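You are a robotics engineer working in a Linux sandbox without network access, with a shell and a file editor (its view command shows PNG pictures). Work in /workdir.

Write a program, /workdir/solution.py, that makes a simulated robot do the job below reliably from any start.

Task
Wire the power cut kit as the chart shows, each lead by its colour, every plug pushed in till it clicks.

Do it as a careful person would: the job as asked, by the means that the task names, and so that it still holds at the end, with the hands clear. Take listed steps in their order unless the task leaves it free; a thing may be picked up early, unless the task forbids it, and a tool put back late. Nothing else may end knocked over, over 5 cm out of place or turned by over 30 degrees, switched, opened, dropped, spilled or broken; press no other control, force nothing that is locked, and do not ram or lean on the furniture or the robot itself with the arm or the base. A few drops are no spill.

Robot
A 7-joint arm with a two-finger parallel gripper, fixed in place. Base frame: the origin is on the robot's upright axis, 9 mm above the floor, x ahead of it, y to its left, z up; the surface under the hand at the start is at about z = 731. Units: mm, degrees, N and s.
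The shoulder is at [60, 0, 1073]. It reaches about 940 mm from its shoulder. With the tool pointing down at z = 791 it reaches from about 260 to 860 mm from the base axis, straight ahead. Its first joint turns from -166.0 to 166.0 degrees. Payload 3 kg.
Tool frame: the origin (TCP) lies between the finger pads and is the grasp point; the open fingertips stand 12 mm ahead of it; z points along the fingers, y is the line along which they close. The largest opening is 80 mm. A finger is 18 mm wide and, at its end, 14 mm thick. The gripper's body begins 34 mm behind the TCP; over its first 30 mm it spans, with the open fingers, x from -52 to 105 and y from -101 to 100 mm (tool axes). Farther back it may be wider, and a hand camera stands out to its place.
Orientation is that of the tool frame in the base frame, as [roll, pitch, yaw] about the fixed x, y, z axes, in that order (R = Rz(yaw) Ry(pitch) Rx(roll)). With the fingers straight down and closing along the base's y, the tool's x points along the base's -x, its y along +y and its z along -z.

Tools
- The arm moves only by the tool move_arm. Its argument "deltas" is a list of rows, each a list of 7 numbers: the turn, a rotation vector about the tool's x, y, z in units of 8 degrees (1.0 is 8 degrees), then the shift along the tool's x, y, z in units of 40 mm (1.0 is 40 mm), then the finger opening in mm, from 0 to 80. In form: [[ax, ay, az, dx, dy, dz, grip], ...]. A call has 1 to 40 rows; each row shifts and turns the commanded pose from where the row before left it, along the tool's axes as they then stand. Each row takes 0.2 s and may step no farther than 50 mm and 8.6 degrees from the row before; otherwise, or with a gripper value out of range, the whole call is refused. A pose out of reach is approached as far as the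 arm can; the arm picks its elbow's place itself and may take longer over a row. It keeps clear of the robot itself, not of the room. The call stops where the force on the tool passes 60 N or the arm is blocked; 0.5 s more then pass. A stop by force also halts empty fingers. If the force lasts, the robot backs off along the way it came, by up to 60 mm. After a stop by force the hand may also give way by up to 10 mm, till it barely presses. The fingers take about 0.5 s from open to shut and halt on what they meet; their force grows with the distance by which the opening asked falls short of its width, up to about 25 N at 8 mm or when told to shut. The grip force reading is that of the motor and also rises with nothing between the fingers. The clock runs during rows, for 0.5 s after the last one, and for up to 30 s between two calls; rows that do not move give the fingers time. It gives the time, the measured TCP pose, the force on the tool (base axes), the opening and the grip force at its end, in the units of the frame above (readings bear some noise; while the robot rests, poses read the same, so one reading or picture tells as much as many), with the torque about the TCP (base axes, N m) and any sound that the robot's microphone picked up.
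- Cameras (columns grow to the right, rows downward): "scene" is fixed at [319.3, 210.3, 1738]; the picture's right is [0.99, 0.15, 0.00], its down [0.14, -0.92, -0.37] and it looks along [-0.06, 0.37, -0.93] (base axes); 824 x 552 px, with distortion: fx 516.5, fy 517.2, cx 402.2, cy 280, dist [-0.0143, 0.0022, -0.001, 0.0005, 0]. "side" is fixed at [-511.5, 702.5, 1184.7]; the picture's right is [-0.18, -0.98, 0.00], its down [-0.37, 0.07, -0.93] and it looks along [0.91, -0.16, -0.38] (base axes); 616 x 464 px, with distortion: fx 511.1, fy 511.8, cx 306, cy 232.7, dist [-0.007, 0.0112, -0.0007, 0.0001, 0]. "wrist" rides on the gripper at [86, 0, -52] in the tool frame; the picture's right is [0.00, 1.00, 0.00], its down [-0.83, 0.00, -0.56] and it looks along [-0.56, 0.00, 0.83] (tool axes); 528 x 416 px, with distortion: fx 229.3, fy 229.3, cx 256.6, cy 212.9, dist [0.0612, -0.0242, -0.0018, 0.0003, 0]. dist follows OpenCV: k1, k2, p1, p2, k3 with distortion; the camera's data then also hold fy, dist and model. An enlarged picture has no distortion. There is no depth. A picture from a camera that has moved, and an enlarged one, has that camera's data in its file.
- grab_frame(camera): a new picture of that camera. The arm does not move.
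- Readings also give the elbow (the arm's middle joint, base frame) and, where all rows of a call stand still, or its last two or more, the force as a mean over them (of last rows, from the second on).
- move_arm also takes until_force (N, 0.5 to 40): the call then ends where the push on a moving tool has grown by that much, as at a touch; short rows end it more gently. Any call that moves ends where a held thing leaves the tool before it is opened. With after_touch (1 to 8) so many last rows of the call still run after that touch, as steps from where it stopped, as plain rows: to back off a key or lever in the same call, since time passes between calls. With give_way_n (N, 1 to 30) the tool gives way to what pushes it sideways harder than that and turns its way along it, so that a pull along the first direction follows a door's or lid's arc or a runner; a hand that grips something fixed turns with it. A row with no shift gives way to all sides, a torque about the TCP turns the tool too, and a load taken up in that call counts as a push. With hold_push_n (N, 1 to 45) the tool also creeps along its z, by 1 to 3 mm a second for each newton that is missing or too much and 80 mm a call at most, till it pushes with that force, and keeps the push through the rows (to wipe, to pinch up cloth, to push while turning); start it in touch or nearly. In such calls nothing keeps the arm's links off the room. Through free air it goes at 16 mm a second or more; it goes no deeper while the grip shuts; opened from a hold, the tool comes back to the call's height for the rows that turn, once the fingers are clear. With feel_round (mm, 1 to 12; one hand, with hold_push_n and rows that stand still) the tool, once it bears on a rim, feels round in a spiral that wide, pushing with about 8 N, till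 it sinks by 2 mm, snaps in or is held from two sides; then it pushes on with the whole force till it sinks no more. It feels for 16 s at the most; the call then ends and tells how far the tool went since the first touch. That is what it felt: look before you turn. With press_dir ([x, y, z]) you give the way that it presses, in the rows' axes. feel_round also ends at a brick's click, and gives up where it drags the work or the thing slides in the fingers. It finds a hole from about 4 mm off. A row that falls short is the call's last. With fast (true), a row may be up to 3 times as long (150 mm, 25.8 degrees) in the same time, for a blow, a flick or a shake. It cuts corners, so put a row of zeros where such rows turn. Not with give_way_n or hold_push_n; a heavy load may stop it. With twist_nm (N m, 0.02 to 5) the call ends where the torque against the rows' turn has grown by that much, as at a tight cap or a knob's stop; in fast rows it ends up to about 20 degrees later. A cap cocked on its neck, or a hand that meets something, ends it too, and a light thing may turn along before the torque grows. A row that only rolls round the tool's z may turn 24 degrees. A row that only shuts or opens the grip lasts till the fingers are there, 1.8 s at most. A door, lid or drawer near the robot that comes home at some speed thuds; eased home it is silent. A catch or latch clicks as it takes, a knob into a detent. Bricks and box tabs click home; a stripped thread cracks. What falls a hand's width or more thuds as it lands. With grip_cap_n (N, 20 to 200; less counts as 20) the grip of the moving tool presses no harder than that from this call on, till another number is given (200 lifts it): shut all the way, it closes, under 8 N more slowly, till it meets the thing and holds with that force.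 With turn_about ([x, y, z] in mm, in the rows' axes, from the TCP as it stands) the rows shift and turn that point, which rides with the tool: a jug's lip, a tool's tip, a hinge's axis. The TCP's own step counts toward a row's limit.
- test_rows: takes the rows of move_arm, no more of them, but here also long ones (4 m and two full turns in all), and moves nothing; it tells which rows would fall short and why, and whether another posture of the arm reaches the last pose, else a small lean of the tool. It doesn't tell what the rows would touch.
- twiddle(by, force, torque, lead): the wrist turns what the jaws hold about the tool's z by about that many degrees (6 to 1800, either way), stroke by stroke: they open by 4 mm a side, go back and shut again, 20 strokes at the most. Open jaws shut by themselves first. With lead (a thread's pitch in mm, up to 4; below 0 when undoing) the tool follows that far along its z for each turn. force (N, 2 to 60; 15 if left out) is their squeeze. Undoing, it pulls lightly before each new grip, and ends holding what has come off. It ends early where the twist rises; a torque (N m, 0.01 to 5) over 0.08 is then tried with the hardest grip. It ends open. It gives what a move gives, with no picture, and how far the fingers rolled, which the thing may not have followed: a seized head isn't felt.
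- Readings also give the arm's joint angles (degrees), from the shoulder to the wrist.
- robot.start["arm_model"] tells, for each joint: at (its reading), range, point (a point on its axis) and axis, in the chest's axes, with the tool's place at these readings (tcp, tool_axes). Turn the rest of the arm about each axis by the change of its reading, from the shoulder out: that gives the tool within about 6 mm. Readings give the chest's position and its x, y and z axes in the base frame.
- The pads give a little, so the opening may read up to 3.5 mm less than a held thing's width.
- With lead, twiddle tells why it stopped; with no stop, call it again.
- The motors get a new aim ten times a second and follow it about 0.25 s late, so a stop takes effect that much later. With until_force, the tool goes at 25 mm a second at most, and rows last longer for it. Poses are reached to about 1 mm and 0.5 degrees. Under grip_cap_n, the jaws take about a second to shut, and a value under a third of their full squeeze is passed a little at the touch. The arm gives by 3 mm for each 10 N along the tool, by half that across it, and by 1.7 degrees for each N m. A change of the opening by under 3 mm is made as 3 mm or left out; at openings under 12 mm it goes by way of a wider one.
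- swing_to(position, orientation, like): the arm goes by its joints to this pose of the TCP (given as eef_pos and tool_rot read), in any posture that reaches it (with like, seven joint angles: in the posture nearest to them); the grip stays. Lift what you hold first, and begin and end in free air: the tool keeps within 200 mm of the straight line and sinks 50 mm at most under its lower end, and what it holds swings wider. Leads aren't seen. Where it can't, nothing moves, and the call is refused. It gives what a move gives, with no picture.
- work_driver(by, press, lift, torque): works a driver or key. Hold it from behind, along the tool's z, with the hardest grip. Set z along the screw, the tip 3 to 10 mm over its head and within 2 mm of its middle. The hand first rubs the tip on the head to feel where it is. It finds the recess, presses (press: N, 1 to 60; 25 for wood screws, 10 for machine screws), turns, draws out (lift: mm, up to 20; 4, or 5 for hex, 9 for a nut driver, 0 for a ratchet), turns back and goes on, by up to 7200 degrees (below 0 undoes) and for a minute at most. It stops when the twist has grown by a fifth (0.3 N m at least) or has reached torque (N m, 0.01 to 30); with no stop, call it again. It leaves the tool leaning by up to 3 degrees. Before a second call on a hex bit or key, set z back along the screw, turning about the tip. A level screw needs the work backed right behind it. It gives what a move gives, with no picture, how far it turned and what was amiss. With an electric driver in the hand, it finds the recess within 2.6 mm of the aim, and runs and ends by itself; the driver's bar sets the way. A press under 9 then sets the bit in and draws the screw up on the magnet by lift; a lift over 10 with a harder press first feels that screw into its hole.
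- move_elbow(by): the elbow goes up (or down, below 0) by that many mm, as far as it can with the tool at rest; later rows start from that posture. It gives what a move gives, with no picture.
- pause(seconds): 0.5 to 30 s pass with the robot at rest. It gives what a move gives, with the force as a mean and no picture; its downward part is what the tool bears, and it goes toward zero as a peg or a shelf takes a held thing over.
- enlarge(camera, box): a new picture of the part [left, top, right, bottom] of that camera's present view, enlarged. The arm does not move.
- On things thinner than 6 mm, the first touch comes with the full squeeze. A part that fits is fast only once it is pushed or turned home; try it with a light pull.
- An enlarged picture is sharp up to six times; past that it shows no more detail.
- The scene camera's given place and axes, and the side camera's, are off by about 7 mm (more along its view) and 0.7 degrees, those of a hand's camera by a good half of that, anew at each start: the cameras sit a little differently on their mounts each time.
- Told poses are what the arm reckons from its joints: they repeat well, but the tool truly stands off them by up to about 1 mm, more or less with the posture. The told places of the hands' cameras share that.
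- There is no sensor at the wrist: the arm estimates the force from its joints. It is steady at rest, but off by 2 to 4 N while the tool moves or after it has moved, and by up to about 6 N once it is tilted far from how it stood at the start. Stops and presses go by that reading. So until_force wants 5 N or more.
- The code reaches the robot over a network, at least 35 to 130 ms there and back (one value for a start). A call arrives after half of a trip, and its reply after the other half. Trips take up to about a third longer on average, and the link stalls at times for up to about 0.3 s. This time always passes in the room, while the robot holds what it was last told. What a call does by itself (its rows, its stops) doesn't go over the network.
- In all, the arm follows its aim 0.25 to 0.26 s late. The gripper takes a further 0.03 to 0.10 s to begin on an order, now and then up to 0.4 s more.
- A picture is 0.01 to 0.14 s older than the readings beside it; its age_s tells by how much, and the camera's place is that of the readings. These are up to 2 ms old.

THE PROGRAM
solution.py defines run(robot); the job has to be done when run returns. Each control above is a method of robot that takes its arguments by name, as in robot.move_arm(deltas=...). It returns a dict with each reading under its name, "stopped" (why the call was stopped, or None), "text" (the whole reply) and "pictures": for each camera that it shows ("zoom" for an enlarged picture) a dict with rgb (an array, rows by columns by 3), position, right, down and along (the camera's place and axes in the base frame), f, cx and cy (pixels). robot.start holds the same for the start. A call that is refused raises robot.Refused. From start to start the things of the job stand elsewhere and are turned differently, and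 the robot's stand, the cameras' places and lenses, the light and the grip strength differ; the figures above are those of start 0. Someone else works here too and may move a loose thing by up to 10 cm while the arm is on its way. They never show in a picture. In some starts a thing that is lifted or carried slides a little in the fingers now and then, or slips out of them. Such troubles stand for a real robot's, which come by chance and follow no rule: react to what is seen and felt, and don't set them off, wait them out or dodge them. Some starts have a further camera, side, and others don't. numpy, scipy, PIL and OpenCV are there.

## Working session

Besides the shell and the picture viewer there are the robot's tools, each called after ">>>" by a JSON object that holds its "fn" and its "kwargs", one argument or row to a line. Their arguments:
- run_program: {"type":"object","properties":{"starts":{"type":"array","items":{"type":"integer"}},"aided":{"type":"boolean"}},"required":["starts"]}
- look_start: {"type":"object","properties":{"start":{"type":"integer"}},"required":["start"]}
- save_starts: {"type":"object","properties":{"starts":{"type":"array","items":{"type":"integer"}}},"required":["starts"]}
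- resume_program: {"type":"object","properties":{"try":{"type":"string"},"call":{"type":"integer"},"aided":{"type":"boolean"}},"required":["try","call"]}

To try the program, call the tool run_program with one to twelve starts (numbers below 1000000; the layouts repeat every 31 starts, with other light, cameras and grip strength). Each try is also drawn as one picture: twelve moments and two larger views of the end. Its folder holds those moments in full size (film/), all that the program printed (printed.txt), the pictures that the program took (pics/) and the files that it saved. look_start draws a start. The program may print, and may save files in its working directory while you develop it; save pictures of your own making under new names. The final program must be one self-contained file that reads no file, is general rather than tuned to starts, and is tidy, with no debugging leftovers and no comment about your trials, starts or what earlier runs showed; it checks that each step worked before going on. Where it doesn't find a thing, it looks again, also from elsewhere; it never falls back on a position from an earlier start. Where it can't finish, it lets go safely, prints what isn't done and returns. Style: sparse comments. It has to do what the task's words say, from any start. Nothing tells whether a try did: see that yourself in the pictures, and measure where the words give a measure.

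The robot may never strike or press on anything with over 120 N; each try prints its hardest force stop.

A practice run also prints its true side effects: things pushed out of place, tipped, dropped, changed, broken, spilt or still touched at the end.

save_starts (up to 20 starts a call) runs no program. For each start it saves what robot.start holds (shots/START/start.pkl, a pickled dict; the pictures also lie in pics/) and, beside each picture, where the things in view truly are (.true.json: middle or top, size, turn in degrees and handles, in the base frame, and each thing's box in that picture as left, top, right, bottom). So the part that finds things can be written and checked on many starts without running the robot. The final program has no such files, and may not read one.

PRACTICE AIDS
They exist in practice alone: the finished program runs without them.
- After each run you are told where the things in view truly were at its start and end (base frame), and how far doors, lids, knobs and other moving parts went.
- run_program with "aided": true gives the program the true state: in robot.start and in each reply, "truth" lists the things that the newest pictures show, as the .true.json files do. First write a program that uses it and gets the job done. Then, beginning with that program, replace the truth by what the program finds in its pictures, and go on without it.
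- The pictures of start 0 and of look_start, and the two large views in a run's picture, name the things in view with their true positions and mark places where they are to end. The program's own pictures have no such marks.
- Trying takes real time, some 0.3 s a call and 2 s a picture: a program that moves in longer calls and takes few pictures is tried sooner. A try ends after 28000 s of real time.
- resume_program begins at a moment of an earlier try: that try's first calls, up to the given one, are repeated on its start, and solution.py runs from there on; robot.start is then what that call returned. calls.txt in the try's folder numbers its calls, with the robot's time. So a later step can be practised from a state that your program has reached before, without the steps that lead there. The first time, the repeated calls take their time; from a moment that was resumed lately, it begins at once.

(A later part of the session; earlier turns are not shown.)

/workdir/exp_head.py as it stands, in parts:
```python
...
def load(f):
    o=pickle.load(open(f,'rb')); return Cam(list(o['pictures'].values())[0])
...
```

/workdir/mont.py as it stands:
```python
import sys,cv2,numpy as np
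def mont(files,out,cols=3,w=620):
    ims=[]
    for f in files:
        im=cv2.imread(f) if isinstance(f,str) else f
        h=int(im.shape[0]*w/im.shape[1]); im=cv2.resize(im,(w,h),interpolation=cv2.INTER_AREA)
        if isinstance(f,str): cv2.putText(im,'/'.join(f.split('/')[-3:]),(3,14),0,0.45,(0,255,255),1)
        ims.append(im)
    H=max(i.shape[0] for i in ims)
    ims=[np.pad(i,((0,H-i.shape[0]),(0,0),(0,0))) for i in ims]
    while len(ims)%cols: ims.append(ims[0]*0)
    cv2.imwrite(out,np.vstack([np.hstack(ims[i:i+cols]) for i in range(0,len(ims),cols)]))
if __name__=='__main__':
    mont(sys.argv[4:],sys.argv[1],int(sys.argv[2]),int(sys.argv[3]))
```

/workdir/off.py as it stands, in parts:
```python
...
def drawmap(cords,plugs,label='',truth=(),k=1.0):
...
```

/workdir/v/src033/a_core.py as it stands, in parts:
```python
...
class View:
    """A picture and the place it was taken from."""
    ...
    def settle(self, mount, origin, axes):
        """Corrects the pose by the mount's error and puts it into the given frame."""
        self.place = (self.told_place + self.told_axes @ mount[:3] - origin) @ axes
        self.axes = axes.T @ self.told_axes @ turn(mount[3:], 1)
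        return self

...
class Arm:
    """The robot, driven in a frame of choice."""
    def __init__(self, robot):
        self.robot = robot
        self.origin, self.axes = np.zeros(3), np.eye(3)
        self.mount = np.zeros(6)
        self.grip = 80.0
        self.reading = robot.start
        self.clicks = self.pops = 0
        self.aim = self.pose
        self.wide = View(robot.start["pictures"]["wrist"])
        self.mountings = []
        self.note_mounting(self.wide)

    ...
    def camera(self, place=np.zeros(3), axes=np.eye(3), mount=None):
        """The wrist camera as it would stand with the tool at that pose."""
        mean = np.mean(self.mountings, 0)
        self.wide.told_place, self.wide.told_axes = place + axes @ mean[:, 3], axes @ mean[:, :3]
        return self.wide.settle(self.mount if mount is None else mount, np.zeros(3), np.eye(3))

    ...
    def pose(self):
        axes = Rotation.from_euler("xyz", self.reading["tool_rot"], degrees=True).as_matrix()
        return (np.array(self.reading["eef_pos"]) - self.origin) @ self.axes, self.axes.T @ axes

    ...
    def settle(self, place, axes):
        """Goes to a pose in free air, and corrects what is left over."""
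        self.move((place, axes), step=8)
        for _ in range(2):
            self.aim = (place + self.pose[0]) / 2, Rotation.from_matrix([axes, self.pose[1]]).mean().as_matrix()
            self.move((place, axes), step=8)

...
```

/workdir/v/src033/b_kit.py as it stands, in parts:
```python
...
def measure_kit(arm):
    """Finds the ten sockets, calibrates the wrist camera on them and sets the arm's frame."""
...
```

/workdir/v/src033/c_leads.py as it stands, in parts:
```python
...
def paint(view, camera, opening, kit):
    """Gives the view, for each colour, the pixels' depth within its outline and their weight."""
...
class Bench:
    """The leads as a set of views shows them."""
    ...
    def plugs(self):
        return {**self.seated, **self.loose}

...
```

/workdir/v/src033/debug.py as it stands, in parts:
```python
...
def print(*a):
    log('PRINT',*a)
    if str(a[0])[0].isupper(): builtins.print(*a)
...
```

View /workdir/v/a.jpg

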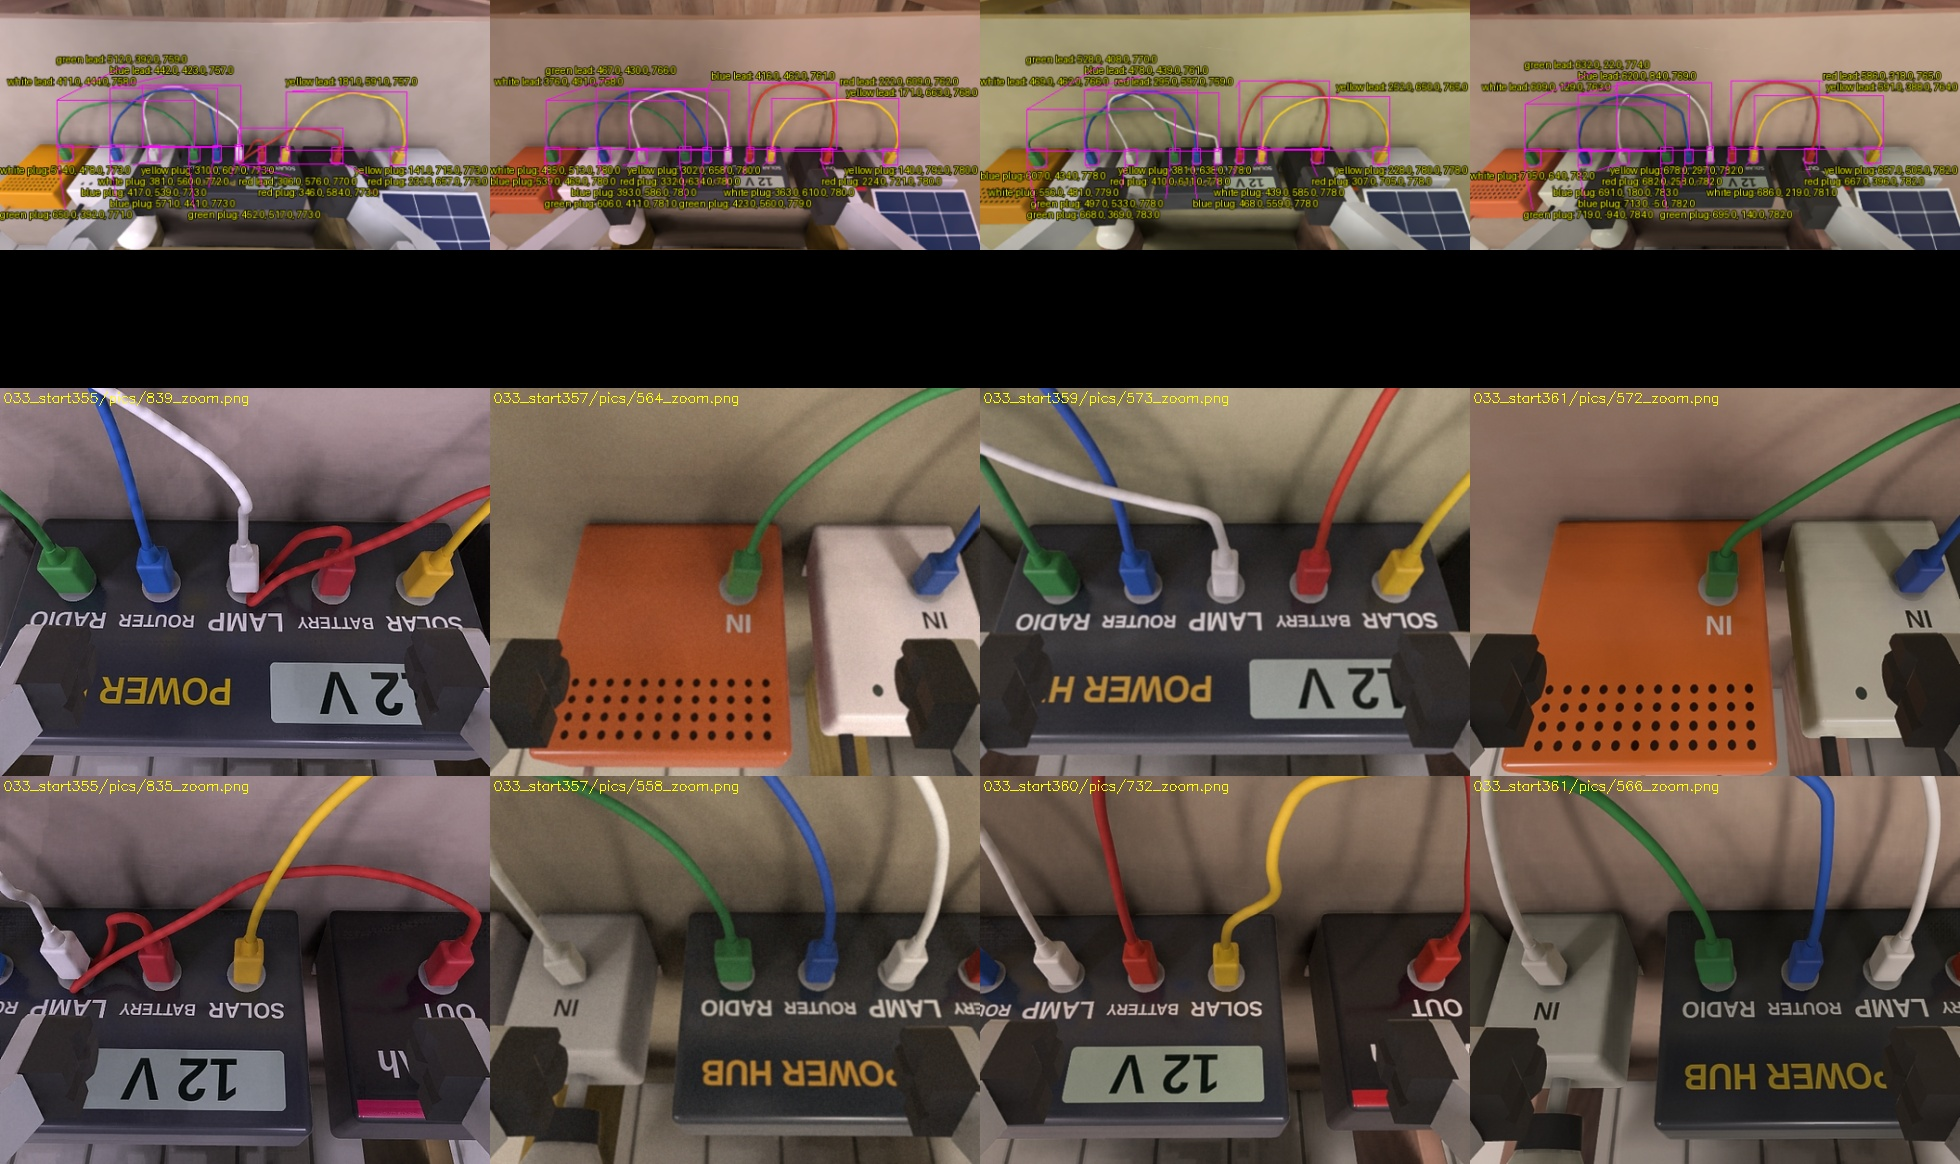

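```bash
cd /workdir && cat > calls.py <<'EOF'
import sys,re
for d in sys.argv[1:]:
    L=[l.split() for l in open(f'/workdir/runs/{d}/calls.txt')]
    s='';last=0
    for n,t,_,k,*r in L:
        t=float(t); c={'move_arm':'%.1f '%(t-last),'grab_frame':'G ','test_rows':'t ','enlarge':'\n[%s]'%n,'swing_to':'SWING '}[k]; last=t; s+=c
    s=re.sub(r'((t )*[\d.]+ G ){5,}',lambda m:'<SW%d> '%m.group(0).count('G'),s)
    print(d)
    for l in s.splitlines()[:-10]: print(l if len(l)<150 else l[:150]+'...(%d)'%len(l.split())+l[-50:])
EOF
python3 calls.py 033_start355 033_start363; python3 - <<'EOF'
import cv2,glob
from mont import mont
def zooms(s): return sorted(glob.glob(f'runs/033_start{s}/pics/*zoom.png'),key=lambda f:int(f.split('/')[-1].split('_')[0]))[:-10]
z=zooms(355); W=sorted(glob.glob('runs/033_start355/pics/*wrist.png'),key=lambda f:int(f.split('/')[-1].split('_')[0]))
num=lambda f:int(f.split('/')[-1].split('_')[0])
ims=[]
for i,f in enumerate(z):
    im=cv2.imread([w for w in W if num(w)<num(f)][-5])[100:330]; cv2.putText(im,str(i+1),(5,25),0,0.8,(0,255,255),2); ims.append(im)
mont(ims,'v/a.jpg',3,600)
EOF
```

```text
033_start355
<SW19> 4.6 3.2 3.6 1.0 t 2.3 
[47]3.3 1.6 0.9 2.7 0.7 1.0 0.9 6.0 1.4 0.7 0.7 0.8 3.1 4.1 0.9 1.4 0.8 6.7 <SW9> t 3.4 
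[88]3.3 1.5 1.0 2.6 5.2 1.3 0.8 0.7 0.8 2.4 5.1 1.7 1.5 0.9 6.7 <SW9> t 2.7 
[126]4.1 1.5 1.0 2.7 0.8 0.9 4.7 6.2 3.2 1.3 0.8 0.7 0.8 2.4 4.5 1.4 1.4 0.9 6.7 <SW9> t 3.2 
[168]3.3 2.1 0.9 2.7 4.4 1.2 0.8 0.7 0.8 2.6 4.0 1.0 1.4 0.9 6.7 <SW9> t 2.2 
[206]3.4 1.4 0.9 2.7 0.7 1.7 5.7 1.3 0.8 0.7 0.8 2.7 4.3 1.7 1.5 0.8 6.7 <SW9> t 3.0 
[246]3.3 1.4 0.9 2.6 2.0 1.0 1.0 7.8 1.3 0.8 0.7 0.7 2.8 4.4 0.9 1.5 0.9 6.7 <SW9> t 3.3 
[287]4.0 1.6 0.9 2.7 3.6 1.3 0.7 0.8 0.7 2.4 4.2 1.7 1.5 0.9 6.7 <SW9> t 1.9 
[325]3.3 1.3 1.0 0.7 3.6 0.7 0.9 1.5 0.9 8.0 <SW9> t 5.4 
[358]4.1 1.5 1.0 2.6 0.8 1.1 7.8 1.3 0.7 0.8 0.8 2.1 4.6 1.7 1.4 0.9 6.8 <SW9> t 4.6 
[398]4.0 1.7 1.0 2.7 2.4 1.0 4.1 1.3 0.7 0.8 0.7 2.5 4.4 1.3 1.5 0.9 6.7 <SW9> t 2.3 
[438]3.2 1.3 1.0 2.7 2.8 0.7 2.2 2.8 0.9 1.4 1.0 8.0 <SW9> t 3.7 
[473]3.2 1.4 0.9 2.8 2.1 0.7 1.6 2.7 1.0 1.4 1.0 7.9 <SW9> t 3.1 
[508]2.6 1.5 1.0 2.0 4.3 2.6 1.0 1.4 0.9 8.0 <SW9> t 4.9 
[541]3.1 1.5 1.4 2.2 4.7 2.3 1.2 1.4 0.8 7.8 <SW9> t 3.7 
[574]3.2 1.3 1.0 2.6 3.7 1.3 0.8 0.8 0.7 1.9 4.4 1.8 0.9 1.2 1.3 1.2 1.1 1.6 1.3 1.8 1.9 0.7 0.8 0.7 0.8 1.2 0.7 1.6 0.8 2.0 4.4 1.8 1.0 1.2 1.3 1.2 1...(158)0.9 1.1 0.9 1.1 0.9 0.8 <SW9> 1.6 3.1 SWING t 1.6 
[752]3.3 1.3 1.0 2.6 1.3 1.0 0.9 3.1 1.4 0.8 0.7 0.7 2.5 4.7 0.7 1.0 1.4 1.0 6.6 2.0 
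033_start363
<SW32> 5.7 2.4 2.9 1.6 t 2.0 
[77]3.4 1.3 1.0 2.6 0.7 1.0 3.9 1.4 0.8 0.7 0.8 2.8 4.3 0.8 1.2 1.4 1.0 6.7 <SW19> t 3.5 
[142]3.4 2.1 1.0 2.6 2.3 0.9 3.4 1.4 0.7 0.8 0.7 2.9 4.2 1.3 1.4 0.8 6.7 <SW19> t 4.5 
[206]4.1 1.4 0.9 2.6 0.8 0.9 6.0 1.4 0.7 0.8 0.7 3.1 4.6 1.4 1.5 1.0 6.7 <SW19> t 3.3 
[270]4.1 1.9 1.4 1.0 7.9 <SW19> t 3.5 
[322]4.1 1.5 1.0 2.2 3.4 2.2 0.9 1.4 1.0 7.8 <SW19> t 3.1 
[379]4.2 1.3 0.9 2.7 3.3 1.4 0.7 0.8 0.7 2.9 4.3 0.9 1.4 1.0 6.7 <SW19> t 3.9 
[441]4.1 1.3 0.9 2.7 1.9 1.0 7.5 1.4 0.9 0.8 0.7 2.8 4.3 0.9 1.4 1.0 6.7 <SW19> t 2.5 
[505]3.4 1.5 1.2 2.6 3.7 1.3 0.7 0.7 0.8 2.4 4.4 0.9 1.4 1.0 6.6 <SW19> t 2.3 
[567]4.1 1.5 1.0 2.6 7.0 1.4 0.7 0.8 0.7 2.1 4.4 1.3 1.4 0.9 6.7 <SW19> t 3.5 
[629]4.0 1.3 1.0 0.7 3.2 0.7 0.9 1.5 0.9 8.0 <SW19> t 3.3 
[686]4.0 1.6 0.9 0.7 1.6 0.7 1.0 1.4 0.9 8.0 <SW19> t 2.8 
[743]3.4 1.5 0.9 3.4 1.8 1.4 0.8 0.8 0.8 2.5 4.2 1.4 1.5 0.9 6.8 <SW19> t 4.9 
[805]4.0 1.5 1.0 0.7 4.3 0.7 1.0 1.4 1.0 7.9 <SW9> t 4.0 
[838]3.4 2.1 0.9 2.6 4.1 8.1 6.0 1.6 0.7 0.8 0.7 2.5 4.6 0.9 1.4 1.0 6.7 <SW9> t 4.5 
[878]3.9 1.4 1.3 2.7 0.7 0.8 5.5 1.4 0.8 0.7 0.8 2.4 4.2 1.4 1.4 0.9 6.7 1.4 
```

View /workdir/v/a.jpg

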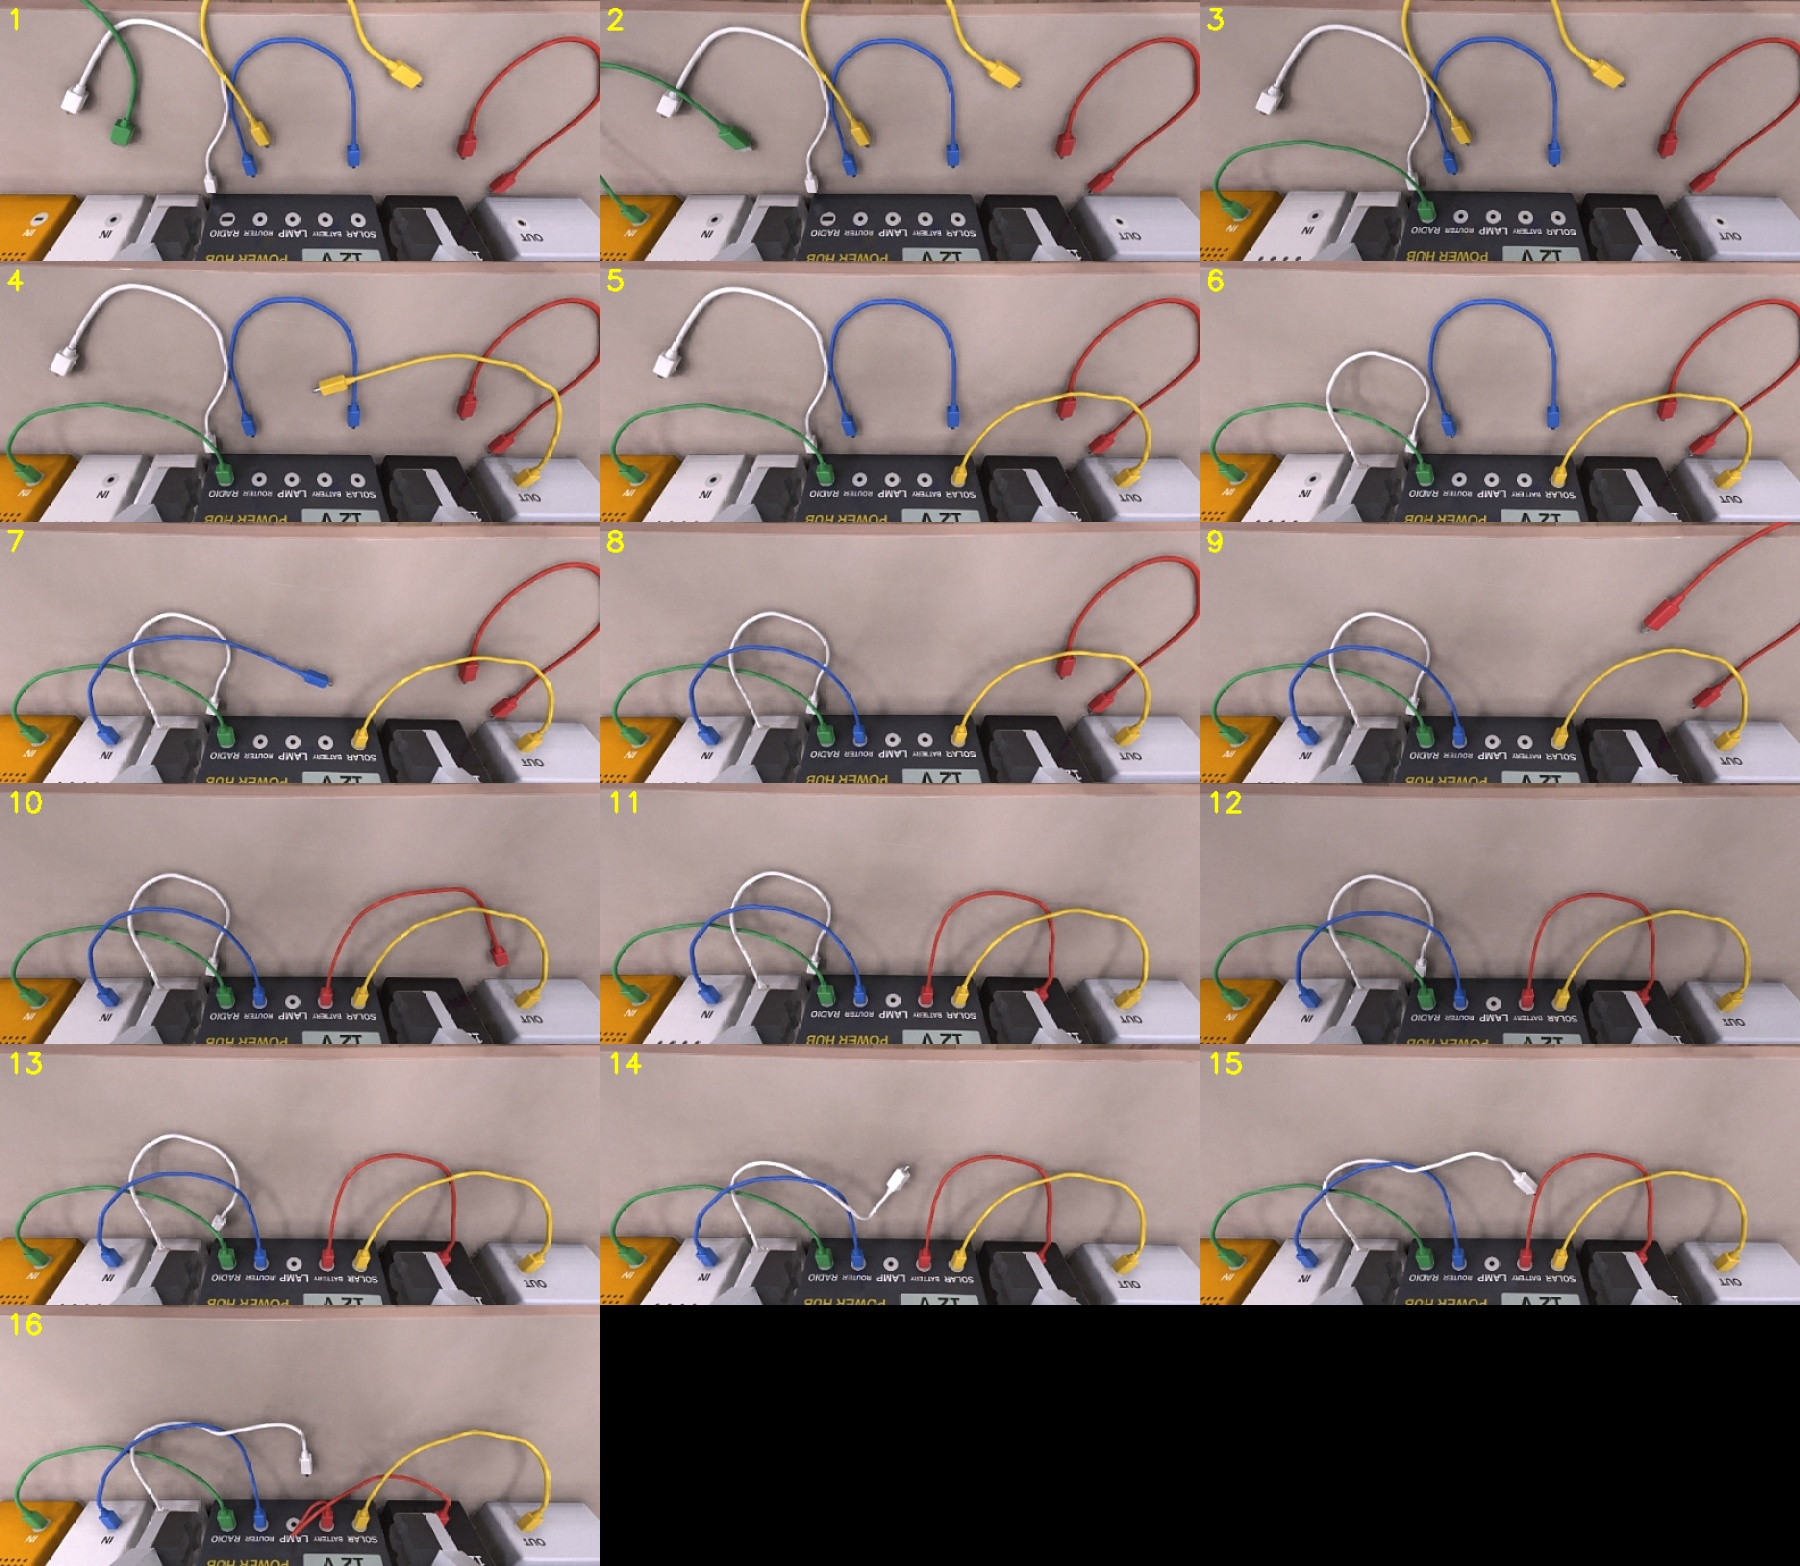

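```bash
cd /workdir && cat > replay.py <<'EOF'
# rebuilds calibration and benches from the pictures of a non-debug try
from off import *
num=lambda f:int(f.split('/')[-1].split('_')[0])
def pic(f):
    d=json.load(open(f[:-4]+'.json')); d['rgb']=cv2.imread(f)[...,::-1].copy(); return d
class Fake:
    Refused=KeyError
    def __init__(s,d):
        s.W=sorted(glob.glob(f'runs/{d}/pics/*wrist.png'),key=num)
        s.start=pickle.load(open('shots/%s/start.pkl'%d.split('start')[1],'rb')); s.W.pop(0)
        s.p=np.array(s.start['eef_pos'],float); s.R=Rotation.from_euler('xyz',s.start['tool_rot'],degrees=True).as_matrix()
        v=View(s.start['pictures']['wrist']); s.mR=s.R.T@v.told_axes; s.mp=(v.told_place-s.p)@s.R
    def rd(s): return {**s.start,'eef_pos':list(s.p),'tool_rot':list(Rotation.from_matrix(s.R).as_euler('xyz',degrees=True)),'stopped':None,'text':''}
    def move_arm(s,deltas,**k):
        v=View(pic(s.W[0])); s.R=v.told_axes@s.mR.T; s.p=v.told_place-s.R@s.mp; return s.rd()
    def grab_frame(s,camera): return {'pictures':{'wrist':pic(s.W.pop(0))}}
def replay(d):
    r=Fake(d); arm=Arm(r); n=len(r.W); kit=measure_kit(arm); print('kit views',n-len(r.W))
    Zs=[0]+sorted(num(f) for f in glob.glob(f'runs/{d}/pics/*zoom.png'))
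    groups=[[f for f in r.W if a<num(f)<b] for a,b in zip(Zs,Zs[1:])]
    return arm,kit,lambda i:[paint(View(pic(f)).settle(arm.mount,arm.origin,arm.axes),arm.camera(),80,kit) for f in groups[i-1]]
if __name__=='__main__':
    arm,kit,get=replay(sys.argv[1]); print(kit.white)
    vs=get(1); b=Bench(vs,kit,set()); print(b.hidden,{n:(p.place.round(),round(p.misfit,2)) for n,p in b.loose.items()})
    mont([drawmap(b.cords,b.plugs.values())]+[v.rgb[...,::-1].copy() for v in vs[:9:2]],'v/a.jpg',3,640)
EOF
```

```text
(no output)
```

>>> {"fn": "save_starts", "kwargs": {
  "starts": [363,355]
}}

```text
shots/363: start.pkl, pics/000_scene.true.json, pics/000_wrist.true.json, pics/000_side.true.json
shots/355: start.pkl, pics/000_scene.true.json, pics/000_wrist.true.json, pics/000_side.true.json
```

```bash
cd /workdir; python3 replay.py 033_start363
```

```text
kit views 13
[1.11 0.94 0.94]
set() {'solar panel': (array([-203., -143.,    6.]), np.float64(0.66)), 'hub solar': (array([ -48., -103.,    6.]), np.float64(0.65)), 'battery pack': (array([-444.,   -0.,    6.]), np.float64(0.36)), 'hub battery': (array([-266.,  -22.,    6.]), np.float64(0.68)), 'hub lamp': (array([ 48., -63.,   6.]), np.float64(0.72)), 'standby lamp': (array([ 154., -119.,    6.]), np.float64(0.69)), 'hub router': (array([-39., -55.,   6.]), np.float64(0.72)), 'router': (array([ 69., -65.,   6.]), np.float64(0.65)), 'hub radio': (array([ 196., -167.,    6.]), np.float64(0.49)), 'weather radio': (array([ 284., -111.,    6.]), np.float64(0.47))}
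```

View /workdir/v/a.jpg

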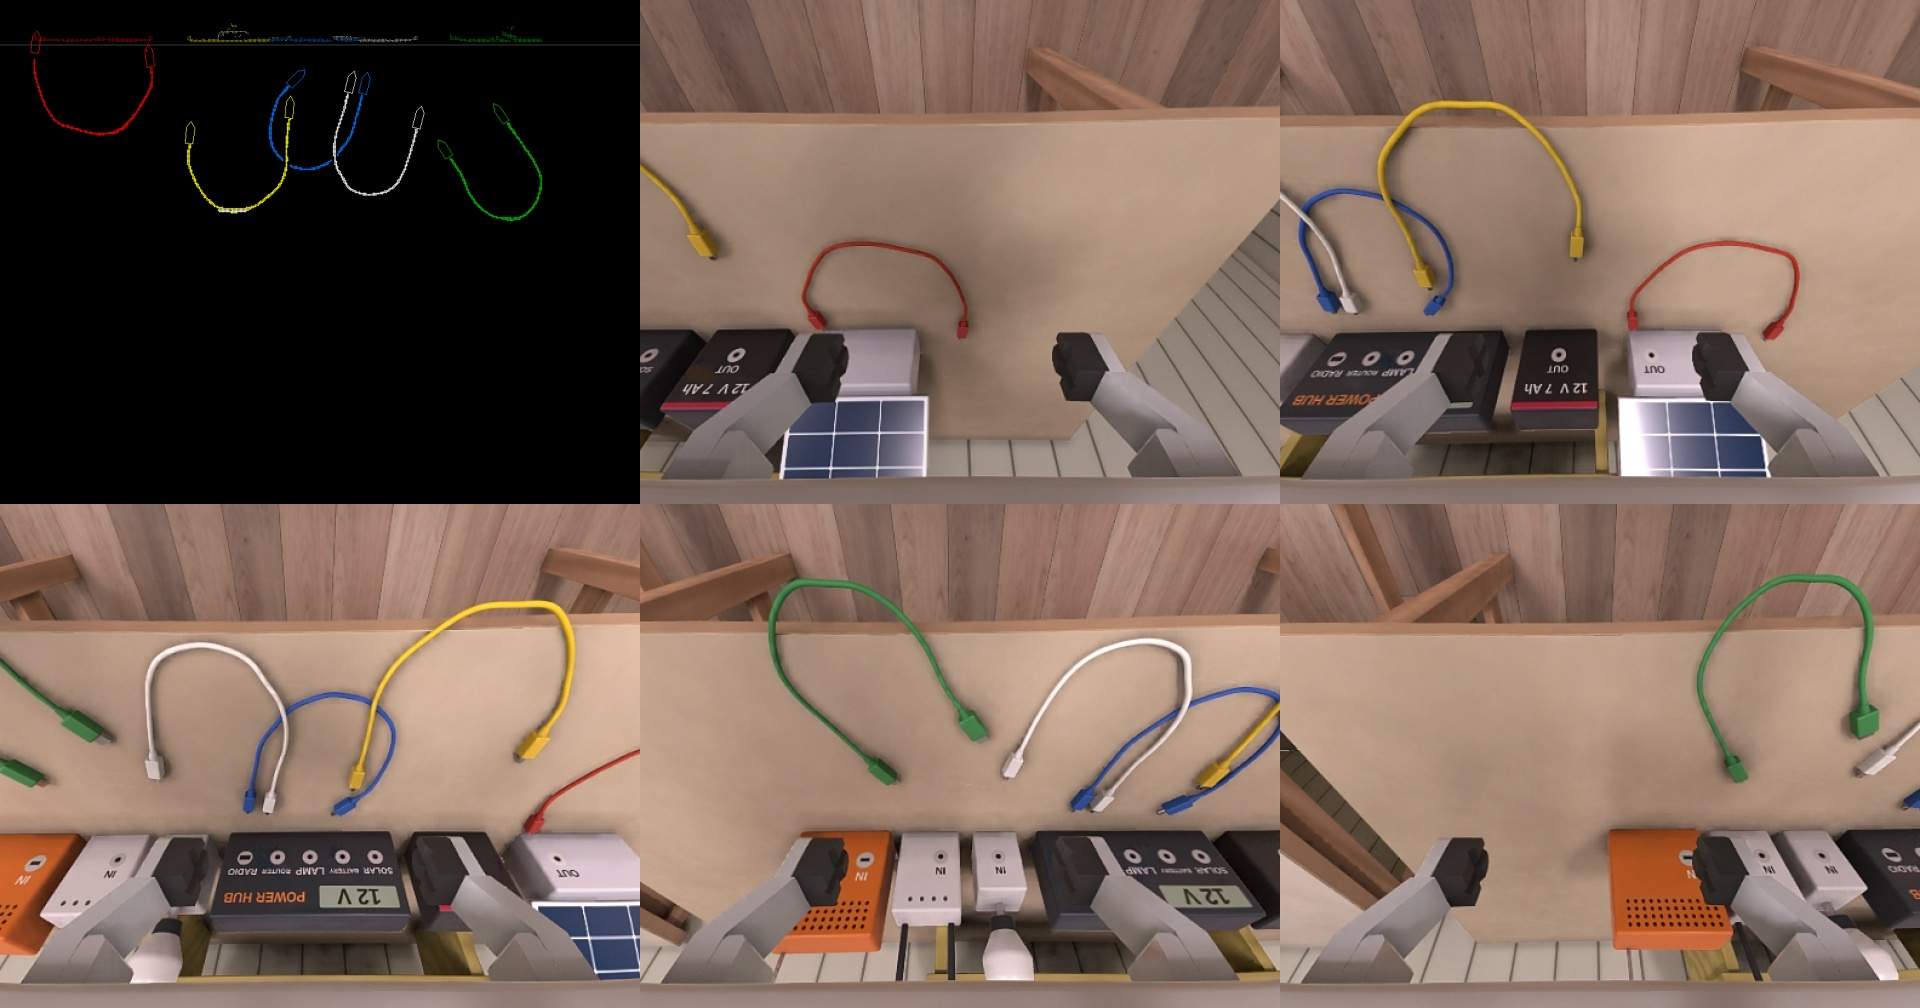

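```bash
cd /workdir && python3 - <<'EOF'
L=[l.split() for l in open('/workdir/runs/033_start355/calls.txt')]
last=0;s=''
for n,t,_,k,*r in L:
    t=float(t); n=int(n)
    if 574<=n<=753: s+=('\n%d: '%n if n%20==0 else '')+('%.1f '%(t-last) if k=='move_arm' else k[0].upper()+' ')
    last=t
print(s)
EOF
ls runs/033_start355/film; sed -n '574p;700p;730p' runs/033_start355/calls.txt
```

```text
E 3.2 1.3 1.0 2.6 3.7 
580: 1.3 0.8 0.8 0.7 1.9 4.4 1.8 0.9 1.2 1.3 1.2 1.1 1.6 1.3 1.8 1.9 0.7 0.8 0.7 0.8 
600: 1.2 0.7 1.6 0.8 2.0 4.4 1.8 1.0 1.2 1.3 1.2 1.1 1.6 1.3 1.8 1.7 0.9 0.7 0.7 0.8 
620: 1.3 0.7 0.9 0.8 2.2 4.5 1.7 1.0 1.1 1.4 1.1 1.2 1.5 1.4 1.7 1.8 0.7 0.7 0.8 1.1 
640: 0.8 0.7 0.9 1.9 3.6 0.7 1.0 0.7 0.8 0.7 2.3 4.9 1.8 0.9 1.2 1.6 1.2 1.1 1.6 1.3 
660: 1.8 1.7 0.8 0.7 0.8 1.1 0.9 0.9 0.7 2.3 3.6 0.8 0.9 1.1 0.7 0.8 2.2 3.7 0.9 0.8 
680: 0.7 0.8 2.2 5.2 1.9 1.0 1.2 1.3 1.2 1.4 0.7 1.1 0.8 0.7 0.8 2.4 3.6 0.9 0.9 3.4 
700: 0.9 0.9 0.9 0.7 0.8 0.9 0.8 1.7 2.3 0.9 1.4 0.8 8.0 T T T 1.2 1.0 0.9 1.0 
720: 0.8 0.9 1.1 0.9 1.1 0.9 0.8 4.1 G 1.3 G 1.6 G 2.2 G 2.2 G 1.6 G 1.7 
740: G 1.9 G T T 1.6 G 1.6 3.1 S T 1.6 E 3.3 
00_0s.png
01_35s.png
02_76s.png
03_134s.png
04_194s.png
05_269s.png
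06_373s.png
07_518s.png
08_674s.png
09_838s.png
10_978s.png
11_1121s.png
574 826.3 s enlarge
700 1010.5 s move_arm
730 1046.7 s grab_frame
```

```bash
cd /workdir && cmp solution.py v/final033.py && echo same
```

```text
same
```

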